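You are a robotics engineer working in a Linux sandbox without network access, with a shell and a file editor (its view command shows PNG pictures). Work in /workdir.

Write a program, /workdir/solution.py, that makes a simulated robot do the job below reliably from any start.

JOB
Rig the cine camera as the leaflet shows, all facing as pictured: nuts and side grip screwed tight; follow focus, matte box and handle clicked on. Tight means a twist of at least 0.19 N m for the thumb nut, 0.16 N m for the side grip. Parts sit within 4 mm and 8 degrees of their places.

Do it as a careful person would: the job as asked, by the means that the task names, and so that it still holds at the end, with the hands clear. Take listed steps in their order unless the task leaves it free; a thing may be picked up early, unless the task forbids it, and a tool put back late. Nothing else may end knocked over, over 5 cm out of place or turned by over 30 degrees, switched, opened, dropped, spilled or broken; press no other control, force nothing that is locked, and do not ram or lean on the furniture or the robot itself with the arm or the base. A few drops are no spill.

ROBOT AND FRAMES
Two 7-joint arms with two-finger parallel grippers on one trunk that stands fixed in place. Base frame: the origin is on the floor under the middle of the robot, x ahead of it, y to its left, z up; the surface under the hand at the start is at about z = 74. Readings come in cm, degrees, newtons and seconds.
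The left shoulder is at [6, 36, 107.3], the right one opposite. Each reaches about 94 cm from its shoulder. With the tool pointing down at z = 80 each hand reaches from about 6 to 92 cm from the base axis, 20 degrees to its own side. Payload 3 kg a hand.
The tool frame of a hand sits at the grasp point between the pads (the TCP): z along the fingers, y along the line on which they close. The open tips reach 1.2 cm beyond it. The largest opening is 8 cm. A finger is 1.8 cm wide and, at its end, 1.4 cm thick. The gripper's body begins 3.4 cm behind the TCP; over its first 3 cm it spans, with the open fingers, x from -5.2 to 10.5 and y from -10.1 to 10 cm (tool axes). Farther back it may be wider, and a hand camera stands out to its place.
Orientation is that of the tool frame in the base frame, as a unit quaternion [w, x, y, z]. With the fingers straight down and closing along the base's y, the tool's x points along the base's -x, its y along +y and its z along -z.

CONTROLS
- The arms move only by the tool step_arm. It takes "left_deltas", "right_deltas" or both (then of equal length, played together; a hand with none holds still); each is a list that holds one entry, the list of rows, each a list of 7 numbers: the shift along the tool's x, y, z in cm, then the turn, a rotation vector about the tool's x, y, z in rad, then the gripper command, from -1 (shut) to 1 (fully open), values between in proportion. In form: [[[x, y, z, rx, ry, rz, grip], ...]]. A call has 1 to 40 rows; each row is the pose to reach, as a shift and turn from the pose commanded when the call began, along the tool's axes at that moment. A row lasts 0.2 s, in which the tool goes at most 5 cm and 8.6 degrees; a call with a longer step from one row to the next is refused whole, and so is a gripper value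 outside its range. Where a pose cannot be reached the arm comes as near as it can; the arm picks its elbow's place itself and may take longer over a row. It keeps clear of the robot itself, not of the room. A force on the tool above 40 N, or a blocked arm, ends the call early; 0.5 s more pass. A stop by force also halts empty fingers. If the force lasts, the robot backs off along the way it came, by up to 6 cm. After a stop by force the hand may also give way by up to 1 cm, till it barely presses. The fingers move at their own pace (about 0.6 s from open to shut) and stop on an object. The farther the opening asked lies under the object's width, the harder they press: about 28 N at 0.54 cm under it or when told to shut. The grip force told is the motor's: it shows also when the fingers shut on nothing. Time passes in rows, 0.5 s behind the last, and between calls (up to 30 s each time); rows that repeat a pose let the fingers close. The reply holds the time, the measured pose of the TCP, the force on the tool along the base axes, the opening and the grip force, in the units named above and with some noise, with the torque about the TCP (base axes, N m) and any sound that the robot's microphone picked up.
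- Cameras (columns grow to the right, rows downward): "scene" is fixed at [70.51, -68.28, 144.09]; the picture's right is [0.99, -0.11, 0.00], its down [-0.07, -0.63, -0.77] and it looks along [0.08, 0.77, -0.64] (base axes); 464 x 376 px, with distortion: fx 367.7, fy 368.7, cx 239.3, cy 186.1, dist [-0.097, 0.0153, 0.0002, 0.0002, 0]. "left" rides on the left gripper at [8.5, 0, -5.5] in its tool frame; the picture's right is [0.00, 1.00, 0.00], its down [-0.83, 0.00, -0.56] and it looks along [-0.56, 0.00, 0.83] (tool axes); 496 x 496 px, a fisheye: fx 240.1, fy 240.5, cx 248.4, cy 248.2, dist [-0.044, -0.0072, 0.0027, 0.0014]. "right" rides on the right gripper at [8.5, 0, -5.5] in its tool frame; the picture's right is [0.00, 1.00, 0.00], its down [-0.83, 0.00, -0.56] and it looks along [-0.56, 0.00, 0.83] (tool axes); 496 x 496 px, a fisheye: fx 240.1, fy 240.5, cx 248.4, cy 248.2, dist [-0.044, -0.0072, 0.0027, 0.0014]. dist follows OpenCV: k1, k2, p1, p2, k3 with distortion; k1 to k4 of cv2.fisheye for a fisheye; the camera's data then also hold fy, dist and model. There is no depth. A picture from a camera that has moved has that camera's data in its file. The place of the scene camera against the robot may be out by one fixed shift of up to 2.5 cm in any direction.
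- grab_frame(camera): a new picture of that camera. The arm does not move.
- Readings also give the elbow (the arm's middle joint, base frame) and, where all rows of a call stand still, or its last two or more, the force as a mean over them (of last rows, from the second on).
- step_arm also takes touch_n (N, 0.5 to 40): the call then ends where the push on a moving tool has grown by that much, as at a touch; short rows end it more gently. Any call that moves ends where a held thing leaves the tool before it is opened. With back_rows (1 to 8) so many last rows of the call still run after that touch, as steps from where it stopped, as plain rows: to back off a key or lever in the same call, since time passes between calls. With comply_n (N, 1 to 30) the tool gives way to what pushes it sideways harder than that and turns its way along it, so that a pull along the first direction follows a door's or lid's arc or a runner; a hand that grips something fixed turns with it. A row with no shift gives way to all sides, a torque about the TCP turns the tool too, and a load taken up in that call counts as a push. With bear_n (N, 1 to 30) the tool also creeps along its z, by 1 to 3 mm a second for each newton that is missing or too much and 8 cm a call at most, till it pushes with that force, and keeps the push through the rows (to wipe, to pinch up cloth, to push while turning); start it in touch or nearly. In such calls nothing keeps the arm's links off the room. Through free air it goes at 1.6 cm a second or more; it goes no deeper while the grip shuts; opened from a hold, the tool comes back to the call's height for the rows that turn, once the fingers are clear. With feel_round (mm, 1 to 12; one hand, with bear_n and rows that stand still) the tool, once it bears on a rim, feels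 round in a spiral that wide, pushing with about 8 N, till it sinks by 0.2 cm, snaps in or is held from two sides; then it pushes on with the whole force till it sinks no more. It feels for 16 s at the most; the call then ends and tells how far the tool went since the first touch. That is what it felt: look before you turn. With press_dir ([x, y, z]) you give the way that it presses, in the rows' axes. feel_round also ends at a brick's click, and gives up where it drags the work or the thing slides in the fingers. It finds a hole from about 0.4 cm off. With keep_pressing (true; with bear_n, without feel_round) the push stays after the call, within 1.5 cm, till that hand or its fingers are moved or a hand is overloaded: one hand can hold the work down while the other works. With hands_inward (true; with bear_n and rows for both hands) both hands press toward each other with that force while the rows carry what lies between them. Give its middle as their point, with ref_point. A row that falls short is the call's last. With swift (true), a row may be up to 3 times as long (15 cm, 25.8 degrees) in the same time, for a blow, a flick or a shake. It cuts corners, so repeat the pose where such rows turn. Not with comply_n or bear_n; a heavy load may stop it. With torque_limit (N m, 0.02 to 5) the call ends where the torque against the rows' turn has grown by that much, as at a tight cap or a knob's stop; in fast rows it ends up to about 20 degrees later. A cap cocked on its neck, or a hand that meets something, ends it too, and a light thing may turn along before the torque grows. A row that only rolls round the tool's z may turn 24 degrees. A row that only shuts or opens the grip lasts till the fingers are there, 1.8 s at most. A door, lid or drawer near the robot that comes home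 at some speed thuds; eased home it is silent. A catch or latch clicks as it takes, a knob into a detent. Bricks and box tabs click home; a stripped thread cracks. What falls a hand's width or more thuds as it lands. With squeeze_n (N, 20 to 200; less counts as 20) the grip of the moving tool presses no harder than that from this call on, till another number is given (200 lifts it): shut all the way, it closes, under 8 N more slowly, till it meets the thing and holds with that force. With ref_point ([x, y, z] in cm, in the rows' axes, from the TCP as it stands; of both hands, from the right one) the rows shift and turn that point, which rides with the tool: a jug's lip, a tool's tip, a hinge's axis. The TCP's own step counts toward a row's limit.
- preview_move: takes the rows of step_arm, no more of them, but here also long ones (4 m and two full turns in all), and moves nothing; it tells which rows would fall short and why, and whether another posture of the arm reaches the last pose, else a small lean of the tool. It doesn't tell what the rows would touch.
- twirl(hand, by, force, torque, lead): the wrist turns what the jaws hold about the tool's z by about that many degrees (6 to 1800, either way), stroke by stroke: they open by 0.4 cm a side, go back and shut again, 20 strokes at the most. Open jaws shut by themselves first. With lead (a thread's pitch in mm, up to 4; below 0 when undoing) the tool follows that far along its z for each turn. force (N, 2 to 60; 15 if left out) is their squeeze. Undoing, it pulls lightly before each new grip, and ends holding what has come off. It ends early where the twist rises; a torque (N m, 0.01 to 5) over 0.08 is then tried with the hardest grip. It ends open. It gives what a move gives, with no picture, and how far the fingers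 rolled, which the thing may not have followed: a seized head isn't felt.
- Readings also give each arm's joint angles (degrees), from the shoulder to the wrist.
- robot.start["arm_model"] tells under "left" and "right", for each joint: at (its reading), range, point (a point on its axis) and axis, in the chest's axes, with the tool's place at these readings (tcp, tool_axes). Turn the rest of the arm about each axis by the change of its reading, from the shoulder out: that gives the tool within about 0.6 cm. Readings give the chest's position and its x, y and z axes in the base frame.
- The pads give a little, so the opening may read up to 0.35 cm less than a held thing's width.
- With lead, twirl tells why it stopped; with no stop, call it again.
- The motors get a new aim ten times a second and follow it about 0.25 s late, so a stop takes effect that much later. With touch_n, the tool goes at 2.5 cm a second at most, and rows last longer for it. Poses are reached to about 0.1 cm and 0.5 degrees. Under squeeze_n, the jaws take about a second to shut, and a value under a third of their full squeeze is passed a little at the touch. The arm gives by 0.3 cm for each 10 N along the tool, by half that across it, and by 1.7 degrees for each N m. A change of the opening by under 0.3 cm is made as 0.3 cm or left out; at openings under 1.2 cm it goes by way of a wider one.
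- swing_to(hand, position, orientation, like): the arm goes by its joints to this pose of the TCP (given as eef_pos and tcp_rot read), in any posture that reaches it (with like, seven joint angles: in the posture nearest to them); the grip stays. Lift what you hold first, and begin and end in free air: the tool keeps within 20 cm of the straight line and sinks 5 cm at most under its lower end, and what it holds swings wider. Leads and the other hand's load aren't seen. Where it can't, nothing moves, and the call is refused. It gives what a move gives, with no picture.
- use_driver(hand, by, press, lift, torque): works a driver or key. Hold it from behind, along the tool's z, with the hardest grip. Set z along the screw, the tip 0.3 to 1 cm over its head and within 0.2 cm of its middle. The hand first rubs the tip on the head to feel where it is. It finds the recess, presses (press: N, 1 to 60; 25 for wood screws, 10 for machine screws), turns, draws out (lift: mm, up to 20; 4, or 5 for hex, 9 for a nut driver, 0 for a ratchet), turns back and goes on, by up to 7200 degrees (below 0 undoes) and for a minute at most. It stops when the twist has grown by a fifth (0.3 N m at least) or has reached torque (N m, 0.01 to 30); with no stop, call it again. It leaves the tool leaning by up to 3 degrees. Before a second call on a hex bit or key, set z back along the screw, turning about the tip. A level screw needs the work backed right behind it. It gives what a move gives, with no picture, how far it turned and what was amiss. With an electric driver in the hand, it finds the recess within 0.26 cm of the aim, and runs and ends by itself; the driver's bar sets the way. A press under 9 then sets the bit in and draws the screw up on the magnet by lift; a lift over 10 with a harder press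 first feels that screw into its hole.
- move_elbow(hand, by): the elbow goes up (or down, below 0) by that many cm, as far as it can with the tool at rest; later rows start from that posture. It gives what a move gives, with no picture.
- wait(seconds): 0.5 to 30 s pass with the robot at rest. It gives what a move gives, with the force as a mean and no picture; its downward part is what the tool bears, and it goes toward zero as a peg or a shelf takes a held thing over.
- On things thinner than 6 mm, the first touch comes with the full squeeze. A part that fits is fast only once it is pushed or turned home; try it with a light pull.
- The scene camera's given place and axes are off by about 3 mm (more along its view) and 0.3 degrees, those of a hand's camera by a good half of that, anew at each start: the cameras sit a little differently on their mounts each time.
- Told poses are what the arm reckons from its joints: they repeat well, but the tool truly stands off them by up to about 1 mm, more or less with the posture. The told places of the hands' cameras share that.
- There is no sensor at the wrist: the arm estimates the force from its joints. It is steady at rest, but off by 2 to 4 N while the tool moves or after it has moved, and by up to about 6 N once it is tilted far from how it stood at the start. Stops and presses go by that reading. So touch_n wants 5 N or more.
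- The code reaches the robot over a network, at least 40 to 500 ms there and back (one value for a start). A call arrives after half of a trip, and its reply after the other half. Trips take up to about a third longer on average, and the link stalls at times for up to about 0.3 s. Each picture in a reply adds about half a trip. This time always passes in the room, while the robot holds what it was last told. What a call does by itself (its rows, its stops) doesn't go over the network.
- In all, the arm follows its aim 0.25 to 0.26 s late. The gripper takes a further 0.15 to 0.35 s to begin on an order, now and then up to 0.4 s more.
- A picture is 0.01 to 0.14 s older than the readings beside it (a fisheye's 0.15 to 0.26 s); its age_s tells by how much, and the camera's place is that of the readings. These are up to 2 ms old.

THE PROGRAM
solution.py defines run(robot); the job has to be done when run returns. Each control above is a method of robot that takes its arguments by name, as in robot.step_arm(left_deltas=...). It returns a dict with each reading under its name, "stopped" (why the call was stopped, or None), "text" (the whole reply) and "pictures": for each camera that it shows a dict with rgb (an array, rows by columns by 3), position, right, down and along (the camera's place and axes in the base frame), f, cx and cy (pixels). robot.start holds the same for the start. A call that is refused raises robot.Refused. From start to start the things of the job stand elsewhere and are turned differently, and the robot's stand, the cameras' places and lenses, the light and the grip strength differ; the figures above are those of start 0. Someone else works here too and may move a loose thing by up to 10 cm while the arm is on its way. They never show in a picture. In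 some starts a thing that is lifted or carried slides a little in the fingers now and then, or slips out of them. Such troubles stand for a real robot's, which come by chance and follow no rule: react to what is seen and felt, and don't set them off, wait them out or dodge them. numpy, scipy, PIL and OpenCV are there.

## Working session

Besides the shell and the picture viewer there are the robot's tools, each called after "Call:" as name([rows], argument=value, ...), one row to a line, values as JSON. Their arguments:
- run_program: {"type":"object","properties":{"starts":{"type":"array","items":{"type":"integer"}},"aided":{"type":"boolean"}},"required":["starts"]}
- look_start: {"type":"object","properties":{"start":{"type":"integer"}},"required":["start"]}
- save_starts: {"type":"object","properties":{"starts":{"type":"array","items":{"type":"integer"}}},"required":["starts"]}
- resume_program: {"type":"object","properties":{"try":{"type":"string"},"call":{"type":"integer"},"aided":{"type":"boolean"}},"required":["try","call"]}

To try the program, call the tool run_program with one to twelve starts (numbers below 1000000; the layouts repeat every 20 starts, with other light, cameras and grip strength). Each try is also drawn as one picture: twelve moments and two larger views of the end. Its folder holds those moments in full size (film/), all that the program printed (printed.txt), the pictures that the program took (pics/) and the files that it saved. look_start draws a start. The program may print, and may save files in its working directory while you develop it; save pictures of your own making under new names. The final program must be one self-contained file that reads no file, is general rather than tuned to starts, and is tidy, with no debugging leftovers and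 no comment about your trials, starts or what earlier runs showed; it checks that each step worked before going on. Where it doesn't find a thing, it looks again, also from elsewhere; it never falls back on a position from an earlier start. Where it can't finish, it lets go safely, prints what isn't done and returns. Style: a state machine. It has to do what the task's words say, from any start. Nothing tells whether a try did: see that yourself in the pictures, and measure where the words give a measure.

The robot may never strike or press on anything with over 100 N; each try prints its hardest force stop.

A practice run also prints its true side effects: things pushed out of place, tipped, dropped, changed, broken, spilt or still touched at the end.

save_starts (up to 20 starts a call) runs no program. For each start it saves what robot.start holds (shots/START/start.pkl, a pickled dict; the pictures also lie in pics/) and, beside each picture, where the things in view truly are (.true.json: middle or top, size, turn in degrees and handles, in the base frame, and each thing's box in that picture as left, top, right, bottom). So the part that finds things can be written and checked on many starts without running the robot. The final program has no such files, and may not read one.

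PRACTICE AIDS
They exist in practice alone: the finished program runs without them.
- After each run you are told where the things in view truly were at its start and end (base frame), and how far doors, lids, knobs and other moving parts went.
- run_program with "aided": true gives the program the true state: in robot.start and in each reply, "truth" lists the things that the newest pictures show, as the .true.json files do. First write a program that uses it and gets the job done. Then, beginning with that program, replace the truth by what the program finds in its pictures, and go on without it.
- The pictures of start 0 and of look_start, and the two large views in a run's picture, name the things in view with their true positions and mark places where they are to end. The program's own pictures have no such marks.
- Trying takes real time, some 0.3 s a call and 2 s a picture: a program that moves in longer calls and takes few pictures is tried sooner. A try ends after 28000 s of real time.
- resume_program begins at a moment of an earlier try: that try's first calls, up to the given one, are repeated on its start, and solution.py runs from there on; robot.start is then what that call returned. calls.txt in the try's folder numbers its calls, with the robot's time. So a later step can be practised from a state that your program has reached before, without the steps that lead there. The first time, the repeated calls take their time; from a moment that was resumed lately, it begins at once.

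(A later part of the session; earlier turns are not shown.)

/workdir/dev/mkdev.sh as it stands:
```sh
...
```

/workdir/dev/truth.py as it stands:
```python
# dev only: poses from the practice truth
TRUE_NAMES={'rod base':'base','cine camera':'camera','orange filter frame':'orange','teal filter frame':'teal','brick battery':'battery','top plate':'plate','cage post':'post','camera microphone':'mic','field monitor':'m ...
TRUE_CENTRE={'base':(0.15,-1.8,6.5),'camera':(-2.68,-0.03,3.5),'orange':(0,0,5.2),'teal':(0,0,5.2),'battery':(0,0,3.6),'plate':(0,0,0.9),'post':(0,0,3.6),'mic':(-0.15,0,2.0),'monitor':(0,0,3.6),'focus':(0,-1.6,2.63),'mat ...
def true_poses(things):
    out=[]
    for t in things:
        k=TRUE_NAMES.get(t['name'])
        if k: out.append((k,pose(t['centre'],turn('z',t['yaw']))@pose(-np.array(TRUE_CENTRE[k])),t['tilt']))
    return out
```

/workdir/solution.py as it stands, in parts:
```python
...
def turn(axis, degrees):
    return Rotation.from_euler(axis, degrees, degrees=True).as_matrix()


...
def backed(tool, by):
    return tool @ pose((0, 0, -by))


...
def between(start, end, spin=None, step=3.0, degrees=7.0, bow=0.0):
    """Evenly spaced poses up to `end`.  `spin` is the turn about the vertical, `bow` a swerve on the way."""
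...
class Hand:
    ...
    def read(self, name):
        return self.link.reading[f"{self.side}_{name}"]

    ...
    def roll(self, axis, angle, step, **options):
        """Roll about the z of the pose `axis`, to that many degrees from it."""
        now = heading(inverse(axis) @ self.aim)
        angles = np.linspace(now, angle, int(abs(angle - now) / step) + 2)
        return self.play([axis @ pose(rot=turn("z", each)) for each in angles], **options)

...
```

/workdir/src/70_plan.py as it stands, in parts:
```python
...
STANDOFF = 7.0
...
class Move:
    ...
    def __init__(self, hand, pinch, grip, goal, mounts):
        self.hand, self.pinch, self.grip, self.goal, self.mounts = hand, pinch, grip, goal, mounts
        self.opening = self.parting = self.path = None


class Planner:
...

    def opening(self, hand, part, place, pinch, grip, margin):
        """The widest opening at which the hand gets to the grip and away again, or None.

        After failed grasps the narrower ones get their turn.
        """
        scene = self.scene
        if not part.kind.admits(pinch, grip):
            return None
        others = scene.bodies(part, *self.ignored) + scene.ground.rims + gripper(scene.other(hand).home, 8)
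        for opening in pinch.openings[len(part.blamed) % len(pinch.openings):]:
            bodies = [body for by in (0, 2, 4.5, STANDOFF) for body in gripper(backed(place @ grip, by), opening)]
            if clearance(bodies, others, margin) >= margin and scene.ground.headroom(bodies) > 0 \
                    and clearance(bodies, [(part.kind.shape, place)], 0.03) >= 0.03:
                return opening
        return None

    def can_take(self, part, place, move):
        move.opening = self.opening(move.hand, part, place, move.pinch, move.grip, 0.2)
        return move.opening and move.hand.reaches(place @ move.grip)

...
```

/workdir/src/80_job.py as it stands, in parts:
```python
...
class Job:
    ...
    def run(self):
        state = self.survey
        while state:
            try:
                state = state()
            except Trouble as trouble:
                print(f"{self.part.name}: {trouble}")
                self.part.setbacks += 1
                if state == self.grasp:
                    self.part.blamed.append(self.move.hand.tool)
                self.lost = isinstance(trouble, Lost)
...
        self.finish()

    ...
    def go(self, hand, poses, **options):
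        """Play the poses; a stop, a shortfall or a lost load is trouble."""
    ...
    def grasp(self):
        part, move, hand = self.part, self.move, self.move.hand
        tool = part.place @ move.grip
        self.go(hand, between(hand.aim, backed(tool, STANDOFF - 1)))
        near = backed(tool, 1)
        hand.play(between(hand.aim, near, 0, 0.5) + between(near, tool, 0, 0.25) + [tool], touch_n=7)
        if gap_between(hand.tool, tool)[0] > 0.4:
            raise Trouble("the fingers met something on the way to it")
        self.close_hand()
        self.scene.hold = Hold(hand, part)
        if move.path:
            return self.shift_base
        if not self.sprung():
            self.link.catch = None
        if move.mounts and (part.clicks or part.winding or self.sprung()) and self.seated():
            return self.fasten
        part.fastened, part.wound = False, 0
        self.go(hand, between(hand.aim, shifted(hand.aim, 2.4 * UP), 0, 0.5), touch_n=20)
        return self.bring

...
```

```bash
cd /workdir && python3 - <<'EOF'
def sub(p,a,b):
    s=open(p).read(); assert s.count(a)==1,(p,a,s.count(a)); open(p,'w').write(s.replace(a,b))
P='src/70_plan.py'
sub(P,'''    def opening(self, hand, part, place, pinch, grip, margin):
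        """The widest opening at which the hand gets to the grip and away again, or None.

        After failed grasps the narrower ones get their turn.
        """''','''    def opening(self, hand, part, place, pinch, grip, margin, failures=0):
        """The opening, the widest but after failures, at which the hand gets to the grip and away again; or None."""''')
sub(P,'for opening in pinch.openings[len(part.blamed) % len(pinch.openings):]:','for opening in np.roll(pinch.openings, -failures):')
sub(P,'move.pinch, move.grip, 0.2)\n        return move.opening','move.pinch, move.grip, 0.2, len(part.blamed))\n        return move.opening')
sub(P,'self.opening = self.parting = self.path = None','self.opening = self.parting = self.path = self.taken_at = None')
J='src/80_job.py'
sub(J,'self.part.blamed.append(self.move.hand.tool)','self.part.blamed.append(self.move.taken_at)')
sub(J,'        tool = part.place @ move.grip\n        self.go(hand, between(hand.aim, backed(tool, STANDOFF - 1)))','        tool = move.taken_at = part.place @ move.grip\n        self.go(hand, between(hand.aim, backed(tool, STANDOFF - 1)))')
EOF
awk 'length>120' src/*.py; export OMP_NUM_THREADS=1 OPENBLAS_NUM_THREADS=1; timeout 200 python3 dev/mock.py 32 38 | tail -20 | cut -c1-150; LIMIT=12 bash dev/mkdev.sh; grep -n "setbacks <= " solution.py
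```

```text
start 32
   rod base r p0 MOVE lean 0/0 op 4.3/4.3 goal [61. -3. 74.] -90 cam 172 (1.5s) from [66. -4.] 8 n19 inside True
   follow focus l p1 MOVE lean 15/15 op 7.2/7.2 goal [57. 46. 74.] -90 cam 180 (2.6s)
   matte box l p1 MOVE lean 61/30 op 3.0/3.0 goal [66. 46. 74.] -120 cam -30 (0.8s)
   top plate r p0 mount lean 10/0 op 8.0/8.0 goal [61. -6. 85.] -90 cam -90 (0.1s)
   battery l p0 mount lean 0/0 op 7.4/7.4 goal [ 61. -14.  78.] -90 cam -180 (1.1s)
The camera is rigged.
   sim 953 cpu 14
start 38
   rod base l p0 MOVE lean 0/0 op 4.3/4.3 goal [58. 10. 74.] -80 cam 85 (1.7s) from [80. 10.] 105 n36 inside True
   follow focus l p2 MOVE lean 24/23 op 7.1/7.1 goal [60. 61. 75.] -6 cam 161 (5.8s) at 1 [ 0.  -5.1  3.9] w5.1 $14
   follow focus l p1 MOVE lean 31/60 op 7.2/7.2 goal [58. 62. 74.] 180 cam 80 (0.4s)
   top plate r p1 mount lean 1/0 op 3.0/3.0 goal [59.  8. 85.] -80 cam -90 (0.1s)
   battery l p0 mount lean 0/0 op 7.4/7.4 goal [60. -0. 78.] -80 cam -180 (0.7s)
The camera is rigged.
   sim 980 cpu 18
1923:                state = self.recover if self.part.setbacks <= 12 else None
```

Call:
run_program(starts=[68,281,289,293,291,284,290,298], aided=true)

```text
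start 68: the program ran to its end; ended at 1261 s after 525 calls; force stops 0; side effects: none; picture: runs/045_start68/film.png
truly, at the start (base frame, cm): rod base middle [62.1, 12.7, 80.5], turned 9.0 degrees; cine camera middle [66.3, 39.0, 77.9], turned 166.0 degrees; orange filter frame middle [50.0, 44.5, 79.6], turned -90.0 degrees; teal filter frame middle [50.0, 49.0, 79.6], turned -90.0 degrees; brick battery middle [54.0, 32.2, 78.0], turned -90.0 degrees; top plate middle [51.1, -32.9, 75.8], turned 6.0 degrees; cage post middle [57.2, -10.7, 78.0], turned -85.0 degrees; cage post middle [57.7, -15.7, 78.0], turned -85.0 degrees; camera microphone middle [63.3, -16.8, 76.4], turned -85.0 degrees; field monitor middle [66.7, -25.9, 78.0], turned -85.0 degrees; follow focus middle [50.9, 38.0, 77.0], turned -90.0 degrees; matte box middle [63.5, 48.8, 79.7], turned -90.0 degrees; thumb nut middle [47.3, -11.6, 75.1], turned 95.0 degrees; thumb nut middle [47.8, -17.1, 75.1], turned 95.0 degrees; side grip middle [52.5, -13.7, 78.8], turned 95.0 degrees; top handle middle [68.4, -11.7, 77.4], turned -85.0 degrees
truly, at the end (base frame, cm): rod base middle [51.0, 9.9, 80.5], turned -91.0 degrees; cine camera middle [52.8, 10.3, 81.5], turned -91.0 degrees; orange filter frame middle [53.0, 20.7, 83.8], turned -91.0 degrees; teal filter frame middle [53.0, 18.9, 83.8], turned -91.0 degrees; brick battery middle [52.7, -0.6, 81.6], turned -91.0 degrees; top plate middle [52.7, 7.3, 86.1], turned -91.0 degrees; cage post middle [56.9, 5.1, 81.6], turned -57.0 degrees; cage post middle [48.5, 5.3, 81.6], turned -86.0 degrees; camera microphone middle [56.8, 9.8, 88.0], turned -91.0 degrees; field monitor middle [52.7, 5.2, 94.6], turned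 -91.0 degrees; follow focus middle [51.4, 14.8, 78.6], turned -92.0 degrees; matte box middle [53.0, 20.6, 81.3], turned -91.0 degrees; thumb nut middle [57.0, 5.1, 86.7], turned 84.0 degrees; thumb nut middle [48.6, 5.3, 86.7], turned 55.0 degrees; side grip middle [45.1, -0.8, 79.4], turned 95.0 degrees; top handle middle [52.7, 8.1, 89.0], turned -91.0 degrees
The camera is rigged.
SETBACKS {} t 1261 cpu 90 views 84

start 281: the program ran to its end; ended at 1057 s after 511 calls; force stops 0; side effects: none; picture: runs/045_start281/film.png
truly, at the start (base frame, cm): rod base middle [53.7, -9.6, 80.5], turned -27.0 degrees; cine camera middle [65.0, 16.2, 77.9], turned -91.0 degrees; orange filter frame middle [49.6, 24.5, 79.6], turned -91.0 degrees; teal filter frame middle [49.7, 29.0, 79.6], turned -91.0 degrees; brick battery middle [53.5, 12.2, 78.0], turned -91.0 degrees; top plate middle [51.3, -49.7, 76.0], turned -169.0 degrees; cage post middle [57.6, -29.2, 78.0], turned -92.0 degrees; cage post middle [57.4, -34.2, 78.0], turned -92.0 degrees; camera microphone middle [62.8, -35.9, 76.4], turned -92.0 degrees; field monitor middle [65.1, -45.4, 78.0], turned -92.0 degrees; follow focus middle [50.5, 18.0, 77.0], turned -91.0 degrees; matte box middle [63.1, 28.7, 79.7], turned -91.0 degrees; thumb nut middle [47.6, -28.9, 75.1], turned 88.0 degrees; thumb nut middle [47.4, -34.4, 75.1], turned 88.0 degrees; side grip middle [52.5, -31.5, 78.8], turned 88.0 degrees; top handle middle [68.5, -31.5, 77.4], turned -92.0 degrees
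truly, at the end (base frame, cm): rod base middle [51.7, -7.4, 80.5], turned -90.0 degrees; cine camera middle [53.6, -7.0, 81.5], turned -90.0 degrees; orange filter frame middle [53.7, 3.4, 83.8], turned -90.0 degrees; teal filter frame middle [53.7, 1.6, 83.8], turned -90.0 degrees; brick battery middle [53.5, -17.8, 81.6], turned -91.0 degrees; top plate middle [53.7, -10.0, 86.1], turned -91.0 degrees; cage post middle [57.8, -12.0, 81.6], turned -66.0 degrees; cage post middle [49.4, -12.0, 81.6], turned -92.0 degrees; camera microphone middle [57.7, -7.4, 88.0], turned -91.0 degrees; field monitor middle [53.6, -12.1, 94.6], turned -90.0 degrees; follow focus middle [52.1, -2.4, 78.6], turned -90.0 degrees; matte box middle [53.6, 3.4, 81.3], turned -90.0 degrees; thumb nut middle [57.8, -12.1, 86.7], turned -159.0 degrees; thumb nut middle [49.4, -12.0, 86.7], turned 52.0 degrees; side grip middle [46.1, -18.1, 79.4], turned 88.0 degrees; top handle middle [53.7, -9.1, 89.0], turned -90.0 degrees
The camera is rigged.
SETBACKS {} t 1057 cpu 84 views 84

start 289: the program ran to its end; ended at 1064 s after 506 calls; force stops 0; side effects: none; picture: runs/045_start289/film.png
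truly, at the start (base frame, cm): rod base middle [59.7, -8.8, 80.5], turned 101.0 degrees; cine camera middle [60.5, 16.3, 77.9], turned -90.0 degrees; orange filter frame middle [45.0, 24.5, 79.6], turned -90.0 degrees; teal filter frame middle [45.0, 29.0, 79.6], turned -90.0 degrees; brick battery middle [49.0, 12.2, 78.0], turned -90.0 degrees; top plate middle [49.6, -46.7, 76.1], turned -72.0 degrees; cage post middle [52.0, -31.0, 78.0], turned -85.0 degrees; cage post middle [52.5, -35.9, 78.0], turned -85.0 degrees; camera microphone middle [58.1, -37.1, 76.4], turned -85.0 degrees; field monitor middle [61.4, -46.2, 78.0], turned -85.0 degrees; follow focus middle [43.2, 36.0, 75.5], turned 73.0 degrees; matte box middle [58.5, 28.8, 79.7], turned -90.0 degrees; thumb nut middle [42.1, -31.8, 75.1], turned 95.0 degrees; thumb nut middle [42.5, -37.3, 75.1], turned 95.0 degrees; side grip middle [47.3, -33.9, 78.8], turned 95.0 degrees; top handle middle [63.2, -32.0, 77.4], turned -85.0 degrees
truly, at the end (base frame, cm): rod base middle [51.8, -7.4, 80.5], turned -90.0 degrees; cine camera middle [53.6, -7.1, 81.5], turned -90.0 degrees; orange filter frame middle [53.7, 3.4, 83.8], turned -90.0 degrees; teal filter frame middle [53.7, 1.6, 83.8], turned -90.0 degrees; brick battery middle [53.5, -17.9, 81.6], turned -91.0 degrees; top plate middle [53.6, -10.1, 86.1], turned -90.0 degrees; cage post middle [49.4, -12.1, 81.6], turned -85.0 degrees; cage post middle [57.8, -12.1, 81.6], turned -57.0 degrees; camera microphone middle [57.7, -7.5, 88.0], turned -91.0 degrees; field monitor middle [53.6, -12.2, 94.6], turned -89.0 degrees; follow focus middle [52.1, -2.5, 78.6], turned -90.0 degrees; matte box middle [53.7, 3.3, 81.3], turned -90.0 degrees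; thumb nut middle [49.4, -12.1, 86.7], turned 58.0 degrees; thumb nut middle [57.8, -12.1, 86.7], turned 87.0 degrees; side grip middle [46.0, -18.2, 79.4], turned 95.0 degrees; top handle middle [53.6, -9.2, 89.0], turned -90.0 degrees
The camera is rigged.
SETBACKS {} t 1063 cpu 87 views 81

start 293: the program ran to its end; ended at 1126 s after 499 calls; force stops 0; side effects: none; picture: runs/045_start293/film.png
truly, at the start (base frame, cm): rod base middle [56.8, -4.3, 80.5], turned 42.0 degrees; cine camera middle [70.5, 21.3, 77.9], turned -90.0 degrees; orange filter frame middle [55.0, 29.5, 79.6], turned -90.0 degrees; teal filter frame middle [55.0, 34.0, 79.6], turned -90.0 degrees; brick battery middle [59.0, 17.2, 78.0], turned -90.0 degrees; top plate middle [54.7, -48.4, 75.8], turned -123.0 degrees; cage post middle [61.5, -27.0, 78.0], turned -90.0 degrees; cage post middle [61.5, -32.0, 78.0], turned -90.0 degrees; camera microphone middle [67.0, -33.6, 76.4], turned -90.0 degrees; field monitor middle [69.5, -43.0, 78.0], turned -90.0 degrees; follow focus middle [55.9, 23.0, 77.0], turned -90.0 degrees; matte box middle [72.9, 33.2, 79.7], turned -78.0 degrees; thumb nut middle [51.5, -27.0, 75.1], turned 90.0 degrees; thumb nut middle [51.5, -32.5, 75.1], turned 90.0 degrees; side grip middle [56.5, -29.5, 78.8], turned 90.0 degrees; top handle middle [72.5, -29.0, 77.4], turned -90.0 degrees
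truly, at the end (base frame, cm): rod base middle [54.1, -4.9, 80.5], turned -91.0 degrees; cine camera middle [55.9, -4.5, 81.5], turned -91.0 degrees; orange filter frame middle [56.2, 5.9, 83.8], turned -91.0 degrees; teal filter frame middle [56.1, 4.1, 83.8], turned -91.0 degrees; brick battery middle [55.7, -15.4, 81.6], turned -92.0 degrees; top plate middle [55.9, -7.5, 86.1], turned -91.0 degrees; cage post middle [60.0, -9.7, 81.6], turned -69.0 degrees; cage post middle [51.6, -9.5, 81.6], turned -91.0 degrees; camera microphone middle [59.9, -5.0, 88.0], turned -91.0 degrees; field monitor middle [55.8, -9.6, 94.6], turned -91.0 degrees; follow focus middle [54.5, 0.0, 78.6], turned -91.0 degrees; matte box middle [56.2, 5.8, 81.3], turned -91.0 degrees; thumb nut middle [60.0, -9.7, 86.7], turned 111.0 degrees; thumb nut middle [51.6, -9.5, 86.7], turned 50.0 degrees; side grip middle [48.2, -15.5, 79.4], turned 88.0 degrees; top handle middle [55.9, -6.6, 89.0], turned -91.0 degrees
The camera is rigged.
SETBACKS {} t 1126 cpu 86 views 81

start 291: the program ran to its end; ended at 1067 s after 500 calls; force stops 0; side effects: none; picture: runs/045_start291/film.png
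truly, at the start (base frame, cm): rod base middle [56.9, -2.7, 80.5], turned 154.0 degrees; cine camera middle [65.5, 20.9, 77.9], turned -91.0 degrees; orange filter frame middle [50.2, 29.4, 79.6], turned -91.0 degrees; teal filter frame middle [50.3, 33.9, 79.6], turned -91.0 degrees; brick battery middle [54.0, 17.0, 78.0], turned -91.0 degrees; top plate middle [50.0, -48.6, 75.8], turned 123.0 degrees; cage post middle [56.5, -27.0, 78.0], turned -90.0 degrees; cage post middle [56.5, -32.0, 78.0], turned -90.0 degrees; camera microphone middle [62.0, -33.6, 76.4], turned -90.0 degrees; field monitor middle [64.5, -43.0, 78.0], turned -90.0 degrees; follow focus middle [51.0, 22.9, 77.0], turned -91.0 degrees; matte box middle [63.8, 33.5, 79.7], turned -91.0 degrees; thumb nut middle [46.5, -27.0, 75.1], turned 90.0 degrees; thumb nut middle [46.5, -32.5, 75.1], turned 90.0 degrees; side grip middle [51.5, -29.5, 78.8], turned 90.0 degrees; top handle middle [67.5, -29.0, 77.4], turned -90.0 degrees
truly, at the end (base frame, cm): rod base middle [52.4, -6.1, 80.5], turned -91.0 degrees; cine camera middle [54.3, -5.7, 81.5], turned -91.0 degrees; orange filter frame middle [54.4, 4.7, 83.8], turned -90.0 degrees; teal filter frame middle [54.3, 2.9, 83.8], turned -90.0 degrees; brick battery middle [54.2, -16.6, 81.6], turned -91.0 degrees; top plate middle [54.3, -8.7, 86.1], turned -91.0 degrees; cage post middle [58.4, -10.8, 81.6], turned -64.0 degrees; cage post middle [50.0, -10.7, 81.6], turned -91.0 degrees; camera microphone middle [58.4, -6.1, 88.0], turned -91.0 degrees; field monitor middle [54.3, -10.8, 94.6], turned -90.0 degrees; follow focus middle [52.8, -1.2, 78.6], turned -91.0 degrees; matte box middle [54.4, 4.6, 81.3], turned -90.0 degrees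; thumb nut middle [58.4, -10.9, 86.7], turned -152.0 degrees; thumb nut middle [50.0, -10.8, 86.7], turned 58.0 degrees; side grip middle [46.7, -16.8, 79.4], turned 90.0 degrees; top handle middle [54.3, -7.8, 89.0], turned -90.0 degrees
The camera is rigged.
SETBACKS {} t 1067 cpu 119 views 81

start 284: the program ran to its end; ended at 1035 s after 502 calls; force stops 0; side effects: none; picture: runs/045_start284/film.png
truly, at the start (base frame, cm): rod base middle [58.0, -3.5, 80.5], turned 10.0 degrees; cine camera middle [71.8, 25.3, 77.9], turned 86.0 degrees; orange filter frame middle [54.4, 32.8, 79.6], turned -85.0 degrees; teal filter frame middle [54.0, 37.2, 79.6], turned -85.0 degrees; brick battery middle [59.4, 20.8, 78.0], turned -85.0 degrees; top plate middle [52.0, -36.4, 76.0], turned 124.0 degrees; cage post middle [62.6, -18.7, 78.0], turned -87.0 degrees; cage post middle [62.9, -23.7, 78.0], turned -87.0 degrees; camera microphone middle [68.4, -25.1, 76.4], turned -87.0 degrees; field monitor middle [71.4, -34.3, 78.0], turned -87.0 degrees; follow focus middle [55.9, 26.4, 77.0], turned -85.0 degrees; matte box middle [67.5, 38.2, 79.7], turned -85.0 degrees; thumb nut middle [52.6, -19.2, 75.1], turned 93.0 degrees; thumb nut middle [52.9, -24.7, 75.1], turned 93.0 degrees; side grip middle [57.7, -21.5, 78.8], turned 93.0 degrees; top handle middle [73.7, -20.2, 77.4], turned -87.0 degrees
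truly, at the end (base frame, cm): rod base middle [56.7, 1.6, 80.5], turned -90.0 degrees; cine camera middle [58.5, 2.0, 81.5], turned -90.0 degrees; orange filter frame middle [58.6, 12.4, 83.8], turned -90.0 degrees; teal filter frame middle [58.6, 10.6, 83.8], turned -90.0 degrees; brick battery middle [58.5, -8.9, 81.6], turned -91.0 degrees; top plate middle [58.5, -1.1, 86.1], turned -91.0 degrees; cage post middle [62.7, -3.1, 81.6], turned -59.0 degrees; cage post middle [54.3, -3.0, 81.6], turned -88.0 degrees; camera microphone middle [62.5, 1.5, 88.0], turned -90.0 degrees; field monitor middle [58.4, -3.2, 94.6], turned -90.0 degrees; follow focus middle [57.0, 6.5, 78.6], turned -90.0 degrees; matte box middle [58.6, 12.3, 81.3], turned -90.0 degrees; thumb nut middle [62.7, -3.1, 86.7], turned 88.0 degrees; thumb nut middle [54.3, -3.1, 86.7], turned 59.0 degrees; side grip middle [50.9, -9.1, 79.4], turned 93.0 degrees; top handle middle [58.5, -0.2, 89.0], turned -91.0 degrees
The camera is rigged.
SETBACKS {} t 1035 cpu 90 views 81

start 290: the program ran to its end; ended at 1062 s after 503 calls; force stops 0; side effects: none; picture: runs/045_start290/film.png
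truly, at the start (base frame, cm): rod base middle [72.9, 8.8, 80.5], turned 94.0 degrees; cine camera middle [79.8, 36.0, 77.9], turned -85.0 degrees; orange filter frame middle [63.6, 42.8, 79.6], turned -85.0 degrees; teal filter frame middle [63.3, 47.3, 79.6], turned -85.0 degrees; brick battery middle [68.7, 30.9, 78.0], turned -85.0 degrees; top plate middle [66.7, -28.3, 76.1], turned -89.0 degrees; cage post middle [72.2, -11.1, 78.0], turned -89.0 degrees; cage post middle [72.3, -16.1, 78.0], turned -89.0 degrees; camera microphone middle [77.9, -17.6, 76.4], turned -89.0 degrees; field monitor middle [80.6, -26.9, 78.0], turned -89.0 degrees; follow focus middle [65.2, 36.4, 77.0], turned -85.0 degrees; matte box middle [76.7, 48.2, 79.7], turned -85.0 degrees; thumb nut middle [62.2, -11.3, 75.1], turned 91.0 degrees; thumb nut middle [62.3, -16.8, 75.1], turned 91.0 degrees; side grip middle [67.3, -13.7, 78.8], turned 91.0 degrees; top handle middle [83.3, -12.9, 77.4], turned -89.0 degrees
truly, at the end (base frame, cm): rod base middle [61.7, 9.8, 80.5], turned -80.0 degrees; cine camera middle [63.4, 10.5, 81.5], turned -80.0 degrees; orange filter frame middle [61.6, 20.8, 83.8], turned -80.0 degrees; teal filter frame middle [61.9, 19.0, 83.8], turned -80.0 degrees; brick battery middle [65.3, -0.2, 81.6], turned -80.0 degrees; top plate middle [64.0, 7.6, 86.1], turned -80.0 degrees; cage post middle [60.2, 4.8, 81.6], turned -80.0 degrees; cage post middle [68.5, 6.2, 81.6], turned -52.0 degrees; camera microphone middle [67.5, 10.8, 88.0], turned -80.0 degrees; field monitor middle [64.3, 5.5, 94.6], turned -80.0 degrees; follow focus middle [61.1, 14.7, 78.6], turned -80.0 degrees; matte box middle [61.6, 20.7, 81.3], turned -80.0 degrees;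 thumb nut middle [68.4, 6.2, 86.7], turned 3.0 degrees; thumb nut middle [60.2, 4.8, 86.7], turned 63.0 degrees; side grip middle [58.0, -1.8, 79.4], turned 101.0 degrees; top handle middle [63.8, 8.4, 89.0], turned -80.0 degrees
The camera is rigged.
SETBACKS {} t 1062 cpu 91 views 81

start 298: the program ran to its end; ended at 1328 s after 535 calls; force stops 0; side effects: rig filter1 on the floor; picture: runs/045_start298/film.png
truly, at the start (base frame, cm): rod base middle [81.5, 11.0, 80.5], turned 104.0 degrees; cine camera middle [75.7, 37.3, 77.9], turned -170.0 degrees; orange filter frame middle [60.0, 44.5, 79.6], turned -90.0 degrees; teal filter frame middle [60.0, 49.0, 79.6], turned -90.0 degrees; brick battery middle [64.0, 32.2, 78.0], turned -90.0 degrees; top plate middle [61.9, -27.4, 76.1], turned 101.0 degrees; cage post middle [67.3, -11.2, 78.0], turned -90.0 degrees; cage post middle [67.3, -16.2, 78.0], turned -90.0 degrees; camera microphone middle [72.8, -17.8, 76.4], turned -90.0 degrees; field monitor middle [75.3, -27.2, 78.0], turned -90.0 degrees; follow focus middle [59.1, 40.2, 76.0], turned -10.0 degrees; matte box middle [73.5, 48.8, 79.7], turned -90.0 degrees; thumb nut middle [57.3, -11.3, 75.1], turned 90.0 degrees; thumb nut middle [57.3, -16.8, 75.1], turned 90.0 degrees; side grip middle [62.3, -13.8, 78.8], turned 90.0 degrees; top handle middle [78.3, -13.2, 77.4], turned -90.0 degrees
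truly, at the end (base frame, cm): rod base middle [56.8, 9.9, 80.5], turned -80.0 degrees; cine camera middle [58.6, 10.6, 81.5], turned -80.0 degrees; orange filter frame middle [60.0, 44.5, 79.6], turned -90.0 degrees; teal filter frame middle [52.3, 46.7, 0.3], turned 30.0 degrees; brick battery middle [64.0, 32.2, 78.0], turned -90.0 degrees; top plate middle [61.9, -27.4, 76.1], turned 101.0 degrees; cage post middle [63.5, 6.4, 81.6], turned -53.0 degrees; cage post middle [55.3, 4.9, 81.6], turned -82.0 degrees; camera microphone middle [72.8, -17.8, 76.4], turned -90.0 degrees; field monitor middle [75.3, -27.2, 78.0], turned -90.0 degrees; follow focus middle [56.2, 14.8, 78.6], turned -80.0 degrees; matte box middle [56.8, 20.8, 81.3], turned -80.0 degrees; thumb nut middle [57.3, -11.3, 75.1], turned 90.0 degrees; thumb nut middle [57.3, -16.8, 75.1], turned 90.0 degrees; side grip middle [53.1, -1.7, 79.4], turned 100.0 degrees; top handle middle [78.3, -13.2, 77.4], turned -90.0 degrees
teal filter: the rig is no longer where it was seen
teal filter: the rig is no longer where it was seen
teal filter: the rig is no longer where it was seen
teal filter: the rig is no longer where it was seen
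teal filter: the rig is no longer where it was seen
teal filter: the rig is no longer where it was seen
teal filter: the rig is no longer where it was seen
teal filter: it slipped out of the fingers
teal filter: it isn't to be seen
teal filter: it isn't to be seen
teal filter: it isn't to be seen
teal filter: it isn't to be seen
teal filter: it isn't to be seen
Not done: teal filter, orange filter, top plate, thumb nut, thumb nut, microphone, battery, top handle, field monitor
SETBACKS {'teal filter': 13} t 1328 cpu 496 views 165
```

```bash
cd /workdir && wc -l src/*.py && cat dev/lg.sh dev/mkdev.sh mk.sh
```

```text
    90 src/00_head.py
   160 src/10_shape.py
   143 src/20_models.py
   165 src/25_kinds.py
   147 src/30_view.py
   134 src/35_fit.py
   269 src/40_find.py
   234 src/50_arm.py
   283 src/60_scene.py
   268 src/70_plan.py
   427 src/80_job.py
  2320 total
#!/bin/bash
# lg.sh START [from-regex] [lines]
d=$(ls -d /workdir/runs/*_start$1 | tail -1); [[ $1 == *_* ]] && d=/workdir/runs/$1; f=$d/log.txt; [ -f $f ] || f=$d/printed.txt
sed -E 's/(left|right) joints allow a turn[^|]*\|? ?//; s/the force on the tool changed by as much[^|]*/TOUCH/' $f | awk -v p="${2:-.}" -v n="${3:-100000}" '!s&&$0~p{s=1} s&&c++<n' | cut -c1-${W:-260}
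cd /workdir; ./mk.sh src/*.py dev/truth.py dev/dbg.py "$@"; sed -i "s/self.part.setbacks <= 12/self.part.setbacks <= ${LIMIT:-3}/" solution.py
#!/bin/bash
cd /workdir; cat "$@" > solution.py; python3 -m py_compile solution.py
```

```bash
cd /workdir && cat src/60_scene.py
```

```text
# ---------------------------------------------------------------- the leaflet and the scene

class Part:
    """One thing of the job.

    `seat` is its place in the frame of its `host`.  `entry` is the height over the seat at which it
    first meets the host, and `bearing` the side of the rig from which the hand's camera should watch.
    A screwed part slides on down to `thread` over its seat, is turned home by `winding` degrees,
    and is tight at `torque`.
    """

    def __init__(self, name, kind, host=None, seat=(0, 0, 0), entry=0, bearing=0, clicks=False, winding=0, torque=0):
        self.name, self.kind, self.host, self.seat = name, kind, host, pose(seat)
        self.entry, self.bearing, self.clicks, self.winding, self.torque = entry, bearing, clicks, winding, torque
        self.thread = 0.6 if winding else 0.0
        self.leeway = 1 if winding else 47 if kind.fold == 2 else 17
        self.place = self.last = None
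        self.fastened = self.mounted = False
        self.wound = self.setbacks = self.parkings = 0
        self.doubted, self.blamed = [], []

    @property
    def body(self):
        return self.kind.shape, self.place

    def spot(self, place=None):
        """The part's middle, at its place or at another."""
        return apply(self.place if place is None else place, self.kind.shape.centre)

    def lose(self):
        """Forget the part's place, so that it is searched for anew."""
        self.last, self.place = self.place, None

    def doubt(self):
        """Lose the part, and think less of finding it at the same place again."""
        self.doubted = self.doubted[-2:] + [self.spot()]
        self.lose()

    def suspect(self, place):
        return any(np.linalg.norm(self.spot(place) - other) < 2 for other in self.doubted)

    def blame(self, tool):
        """A price for closing the fingers about where, and as, a grasp has failed before."""
        return sum(max(0, 10 - 4 * gap_between(tool, failed)[0]) * abs(tool[:3, 1] @ failed[:3, 1])
                   for failed in self.blamed)

    def credit(self, fit):
        """A fit's merit, weighed with how likely the part is to lie so."""
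        way = 10 if self.last is None else np.linalg.norm((self.spot(fit.place) - self.spot(self.last))[:2])
        return fit.merit * np.interp(tilt(fit.place), (3, 6, 24, 26), (1, 0.95, 0.95, 0.87)) \
            * (0.6 if self.suspect(fit.place) else 1.2 if way < 0.6 else 0.75 if way > 25 else 1)

    def passes(self, fit, need):
        return max(fit.merit, self.credit(fit)) > need

    def seats(self):
        return [self.host.place @ self.seat @ twin for twin in self.kind.twins()]

    def seat_near(self, place):
        return min(self.seats(), key=lambda seat: gap_between(seat, place)[1])

    def sits(self, place):
        """Whether the part is at its seat when it is at that place."""
        seat, top = self.seat_near(place), self.kind.pinches[0].centre
        angle = gap_between(seat, place)[1] if self.kind.fold else tilt(inverse(seat) @ place)
        return np.linalg.norm(apply(seat, top) - apply(place, top)) < 0.35 and angle < 5


def leaflet():
    """The base, then the parts in the order of the leaflet's steps."""
    base = Part("rod base", BASE)
    matte = Part("matte box", MATTE, base, (-10.65, 0, 1.95), 1.4, 180, clicks=True)
    plate = Part("top plate", PLATE, base, (2.73, 0, 11.17), 1.9, -90)
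    handle = Part("top handle", HANDLE, plate, (2.1, 0, 0.77), 0.95, 0, clicks=True)
    return [base,
            Part("follow focus", FOCUS, base, (-4.73, 0, 1.98), 1.4, 90, clicks=True),
            Part("side grip", GRIP, base, (10.96, -7.5, 0.98), 1.22, -90, winding=1440, torque=0.16),
            *(Part("cage post", POST, base, (4.83, side * 4.2, 3.97), 9.1, side * 90) for side in BOTH),
            Part("cine camera", CAMERA, base, (2.43, 0, 3.97), 0.55, 180),
            matte,
            Part("teal filter", TEAL_FILTER, matte, (1.78, 0, 2.63), 7.97, 180),
            Part("orange filter", ORANGE_FILTER, matte, (-0.01, 0, 2.63), 7.97, 180),
            plate,
            *(Part("thumb nut", NUT, base, (4.83, side * 4.2, 11.94), 1.1, side * 90, winding=2190, torque=0.19)
              for side in BOTH),
            Part("microphone", MIC, plate, (-2.2, 4.0, 0.77), 0.95, 0),
            Part("battery", BATTERY, base, (10.62, 0, 3.97), 1.4, -90),
            handle,
            Part("field monitor", MONITOR, handle, (0, 0, 4.98), 0.95, -90)]


class Hold:
    """A part in a hand: `place` is its pose in the tool frame, `width` the opening on it.

    `play` is how far it may be off about the closing line, where its weight has a lever.
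    """

    def __init__(self, hand, part):
        self.hand, self.part, self.width, self.tries = hand, part, hand.opening, 0
        self.place = inverse(hand.tool) @ part.place
        lever = np.cross(hand.tool[:3, 1], UP) @ (apply(part.place, part.kind.mass) - hand.tool[:3, 3])
        self.play = min(3, 0.8 + abs(lever) + tilt(part.place))

    def firm(self):
        return abs(self.hand.opening - self.width) < 0.6 and "left the tool" not in self.hand.link.reading["text"]

    def tool_for(self, place):
        return place @ inverse(self.place)

    def where(self):
        return self.hand.tool @ self.place


class Scene:
    """What is known of the table, and the looks that keep it up to date."""

    def __init__(self, link):
        self.hands = [Hand(link, side) for side in ("left", "right")]
        self.parts = leaflet()
        self.base = self.parts[0]
        self.ground = self.hold = None

    def other(self, hand):
        return self.hands[hand is self.hands[0]]

    def rig(self):
        return [self.base] + [part for part in self.parts[1:] if part.mounted]

    def bodies(self, *skipped):
        """The things whose places are known, without the one that is held."""
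        return [part.body for part in self.parts
                if part.place is not None and part not in skipped and not (self.hold and self.hold.part is part)]

    def holds(self, hand):
        return self.hold is not None and self.hold.hand is hand

    def load(self, hand, tool):
        return [(self.hold.part.kind.shape, tool @ self.hold.place)] if self.holds(hand) else []

    def look(self, hand):
        view = hand.look()
        view.hands = [body for each in self.hands for body in gripper(each.tool, each.opening)]
        view.bodies = view.hands + [body for each in self.hands for body in self.load(each, each.tool)]
        view.balance(self.bodies(), self.ground)
        return view

    def fit(self, part, guess, views, spread):
        others = self.bodies(part)
        return Fit(part.kind.shape, guess, views, np.array(spread), others).judge(views, others)

    def put(self, part, place):
        """Note where a part is; the base takes the mounted parts along."""
        if part is self.base:
            for other in self.rig()[1:]:
                other.place = place @ inverse(part.place) @ other.place
        part.place = place

    def refit_rig(self, views, spread):
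        """Fit the base with all that is on it; returns whether it is there."""
        rig, back = self.rig(), inverse(self.base.place)
        shape = Shape([solid.moved(back @ part.place) for part in rig for solid in part.kind.shape.solids])
        level = pose((*self.base.place[:2, 3], TABLE), turn("z", heading(self.base.place)))
        others = self.bodies(*rig)
        fit = Fit(shape, level, views, np.array([spread, spread, 0.08, 0.15, 0.15, 4 * spread]), others)
        if fit.judge(views, others).merit > FAINT:
            self.put(self.base, fit.place)
        return fit.merit > FAINT

    def fit_loose(self, part, place, views):
        """The fit of a loose part near that place; one that seemed to lean a little may well stand straight."""
        low = place[2, 3] < TABLE + 0.9 and not part.kind.perch
        leaning = None if low and tilt(place) < 0.01 else self.fit(part, place, views, (0.4, 0.4, 0.2, 3, 3, 3))
        if not low or tilt(place) > 20:
            return leaning
        place = part.kind.straightened(place)
        place[2, 3] = self.ground.level(place[:3, 3])
        standing = self.fit(part, place, views, (0.4, 0.4, 0.12, 0.5, 0.5, 3))
        return leaning if leaning and leaning.merit > 1.1 * standing.merit else standing

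    def refit_loose(self, part, views, need=0.25):
        """Fit a loose part near its known place; returns whether it is there."""
        if part is self.base:
            return self.refit_rig(views, 0.5)
        fit = self.fit_loose(part, part.place, views)
        if fit.merit > need:
            part.place = part.kind.tidied(fit.place)
        return fit.merit > need

    def refit_held(self, views):
        """Fit the held part in the tool frame: as it was gripped, unless it has plainly slid."""
        hold, seen = self.hold, []
        for view in views:
            view = copy.copy(view)
            view.bodies = view.hands + self.bodies()
            seen.append(view.moved(inverse(view.tool)))
        pivot = inverse(hold.place)[:3, 3]
        shape = hold.part.kind.shape.about(pivot)
        rot, down = hold.place[:3, :3], -hold.hand.tool[2, :3]
        stayed = Fit(shape, pose(rot=rot), seen, np.array([0.05, 0.08, 0.04, 0.5, hold.play, 1.2]))
        slid = max((Fit(shape, pose(way * down, rot), seen[-1:], np.array([0.4, 0.1, 0.4, 1.5, 7, 2]))
                    for way in ((0,) if stayed.score > SURE else (0, 1, 2, 3))), key=lambda fit: fit.score)
        fit = slid if slid.score > 1.25 * stayed.score + 0.03 else stayed
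        if fit.score > FAINT:
            hold.place = fit.place @ pose(-pivot)

    def at_seat(self, part, views):
        """The fit of a part that should be at its seat."""
        return self.fit(part, part.seats()[0], views, (0.15, 0.15, 0.15, 1.5, 1.5, 1.5))

    def take_stock(self, views, wanted):
        """Bring all places up to date from views of the whole table; the wanted part is sought hardest."""
        if self.ground is None:
            rough = Ground(views, [])
            for view in views:
                view.balance([], rough)
        ground = self.ground or Ground(views, [])
        if self.base.place is not None and not self.refit_rig(views, 0.5) and not self.find_rig(views):
            raise Lost("the rod base isn't to be seen")
        loose = [part for part in self.parts if not part.mounted and not (self.hold and self.hold.part is part)]
        for part in loose:
            if part.place is not None and part is not self.base:
                near = nearest_views(views, part.spot())
                if near and not self.refit_loose(part, near, CLEAR):
                    part.lose()
        missing = sorted((part for part in loose if part.place is None), key=lambda part: SEARCH_ORDER.index(part.kind))
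        search = missing and Search(views, ground, self.bodies())
        for need in (CLEAR, LIKELY):
            for part in missing:
                fit = part.place is None and self.seek(part, search, part is wanted)
                if fit and part.passes(fit, need):
                    part.place = part.kind.tidied(fit.place)
        if self.ground is None or not self.base.mounted:
            self.ground = Ground(views, self.bodies())

    def candidates(self, part, search, hard):
        """Lists of fits for a part, from its likelier ways to lie to the less likely ones."""
        kind, others = part.kind, self.bodies(part)
        if part.last is not None:
            near = nearest_views(search.views, part.spot(part.last))
            if near and clearance([(kind.shape, part.last)], others, 0) > -0.3:
                yield [self.fit_loose(part, part.last, near)]
            if hard and part.host.mounted:
                yield [self.at_seat(part, search.views)]
        yield search.fits(kind, [shifted(kind.rests[0], lift * UP) for lift in {0, kind.perch}], others)
        yield search.fits(kind, kind.rests[1:], others)
        if hard and part.last is not None:
            yield Rummage(search.views, self.ground, others, part.spot(part.last)).fits(kind, kind.tumbles(), others)

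    def seek(self, part, search, hard):
        """The most credible fit of a part, or None."""
        fits = []
        for more in self.candidates(part, search, hard):
            fits += [fit for fit in more if part.passes(fit, LIKELY)]
            if max(map(part.credit, fits), default=0) > SURE:
                break
        return max(fits, key=part.credit, default=None)

    def find_rig(self, views):
        rig, back = self.rig(), inverse(self.base.place)
        kind = Kind([solid.moved(back @ part.place) for part in rig for solid in part.kind.shape.solids], [])
        fits = Search(views, self.ground, []).fits(kind, kind.rests[:1], self.bodies(*rig))
        fit = max(fits, key=lambda fit: fit.merit, default=None)
        if fit and fit.merit > FAINT:
            self.put(self.base, kind.tidied(fit.place))
            return self.refit_rig(views, 0.3)
        return False

    def check_rig(self, views):
        """Take a part off the list of mounted ones where it is plainly somewhere else."""
        for part in self.rig()[1:]:
            near = nearest_views(views, part.spot())
            fit = near and self.at_seat(part, near)
            if fit and (fit.merit < FAINT or not part.sits(fit.place)):
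                part.last = part.place
                fit = self.seek(part, Search(views, self.ground, self.bodies(part)), True)
                if fit and part.credit(fit) > SURE and not part.sits(fit.place):
                    part.place, part.mounted = part.kind.tidied(fit.place), False


SEARCH_ORDER = [BASE, ORANGE_FILTER, TEAL_FILTER, BATTERY, CAMERA, POST, GRIP, HANDLE, MATTE, FOCUS, NUT, PLATE, MIC,
                MONITOR]
```

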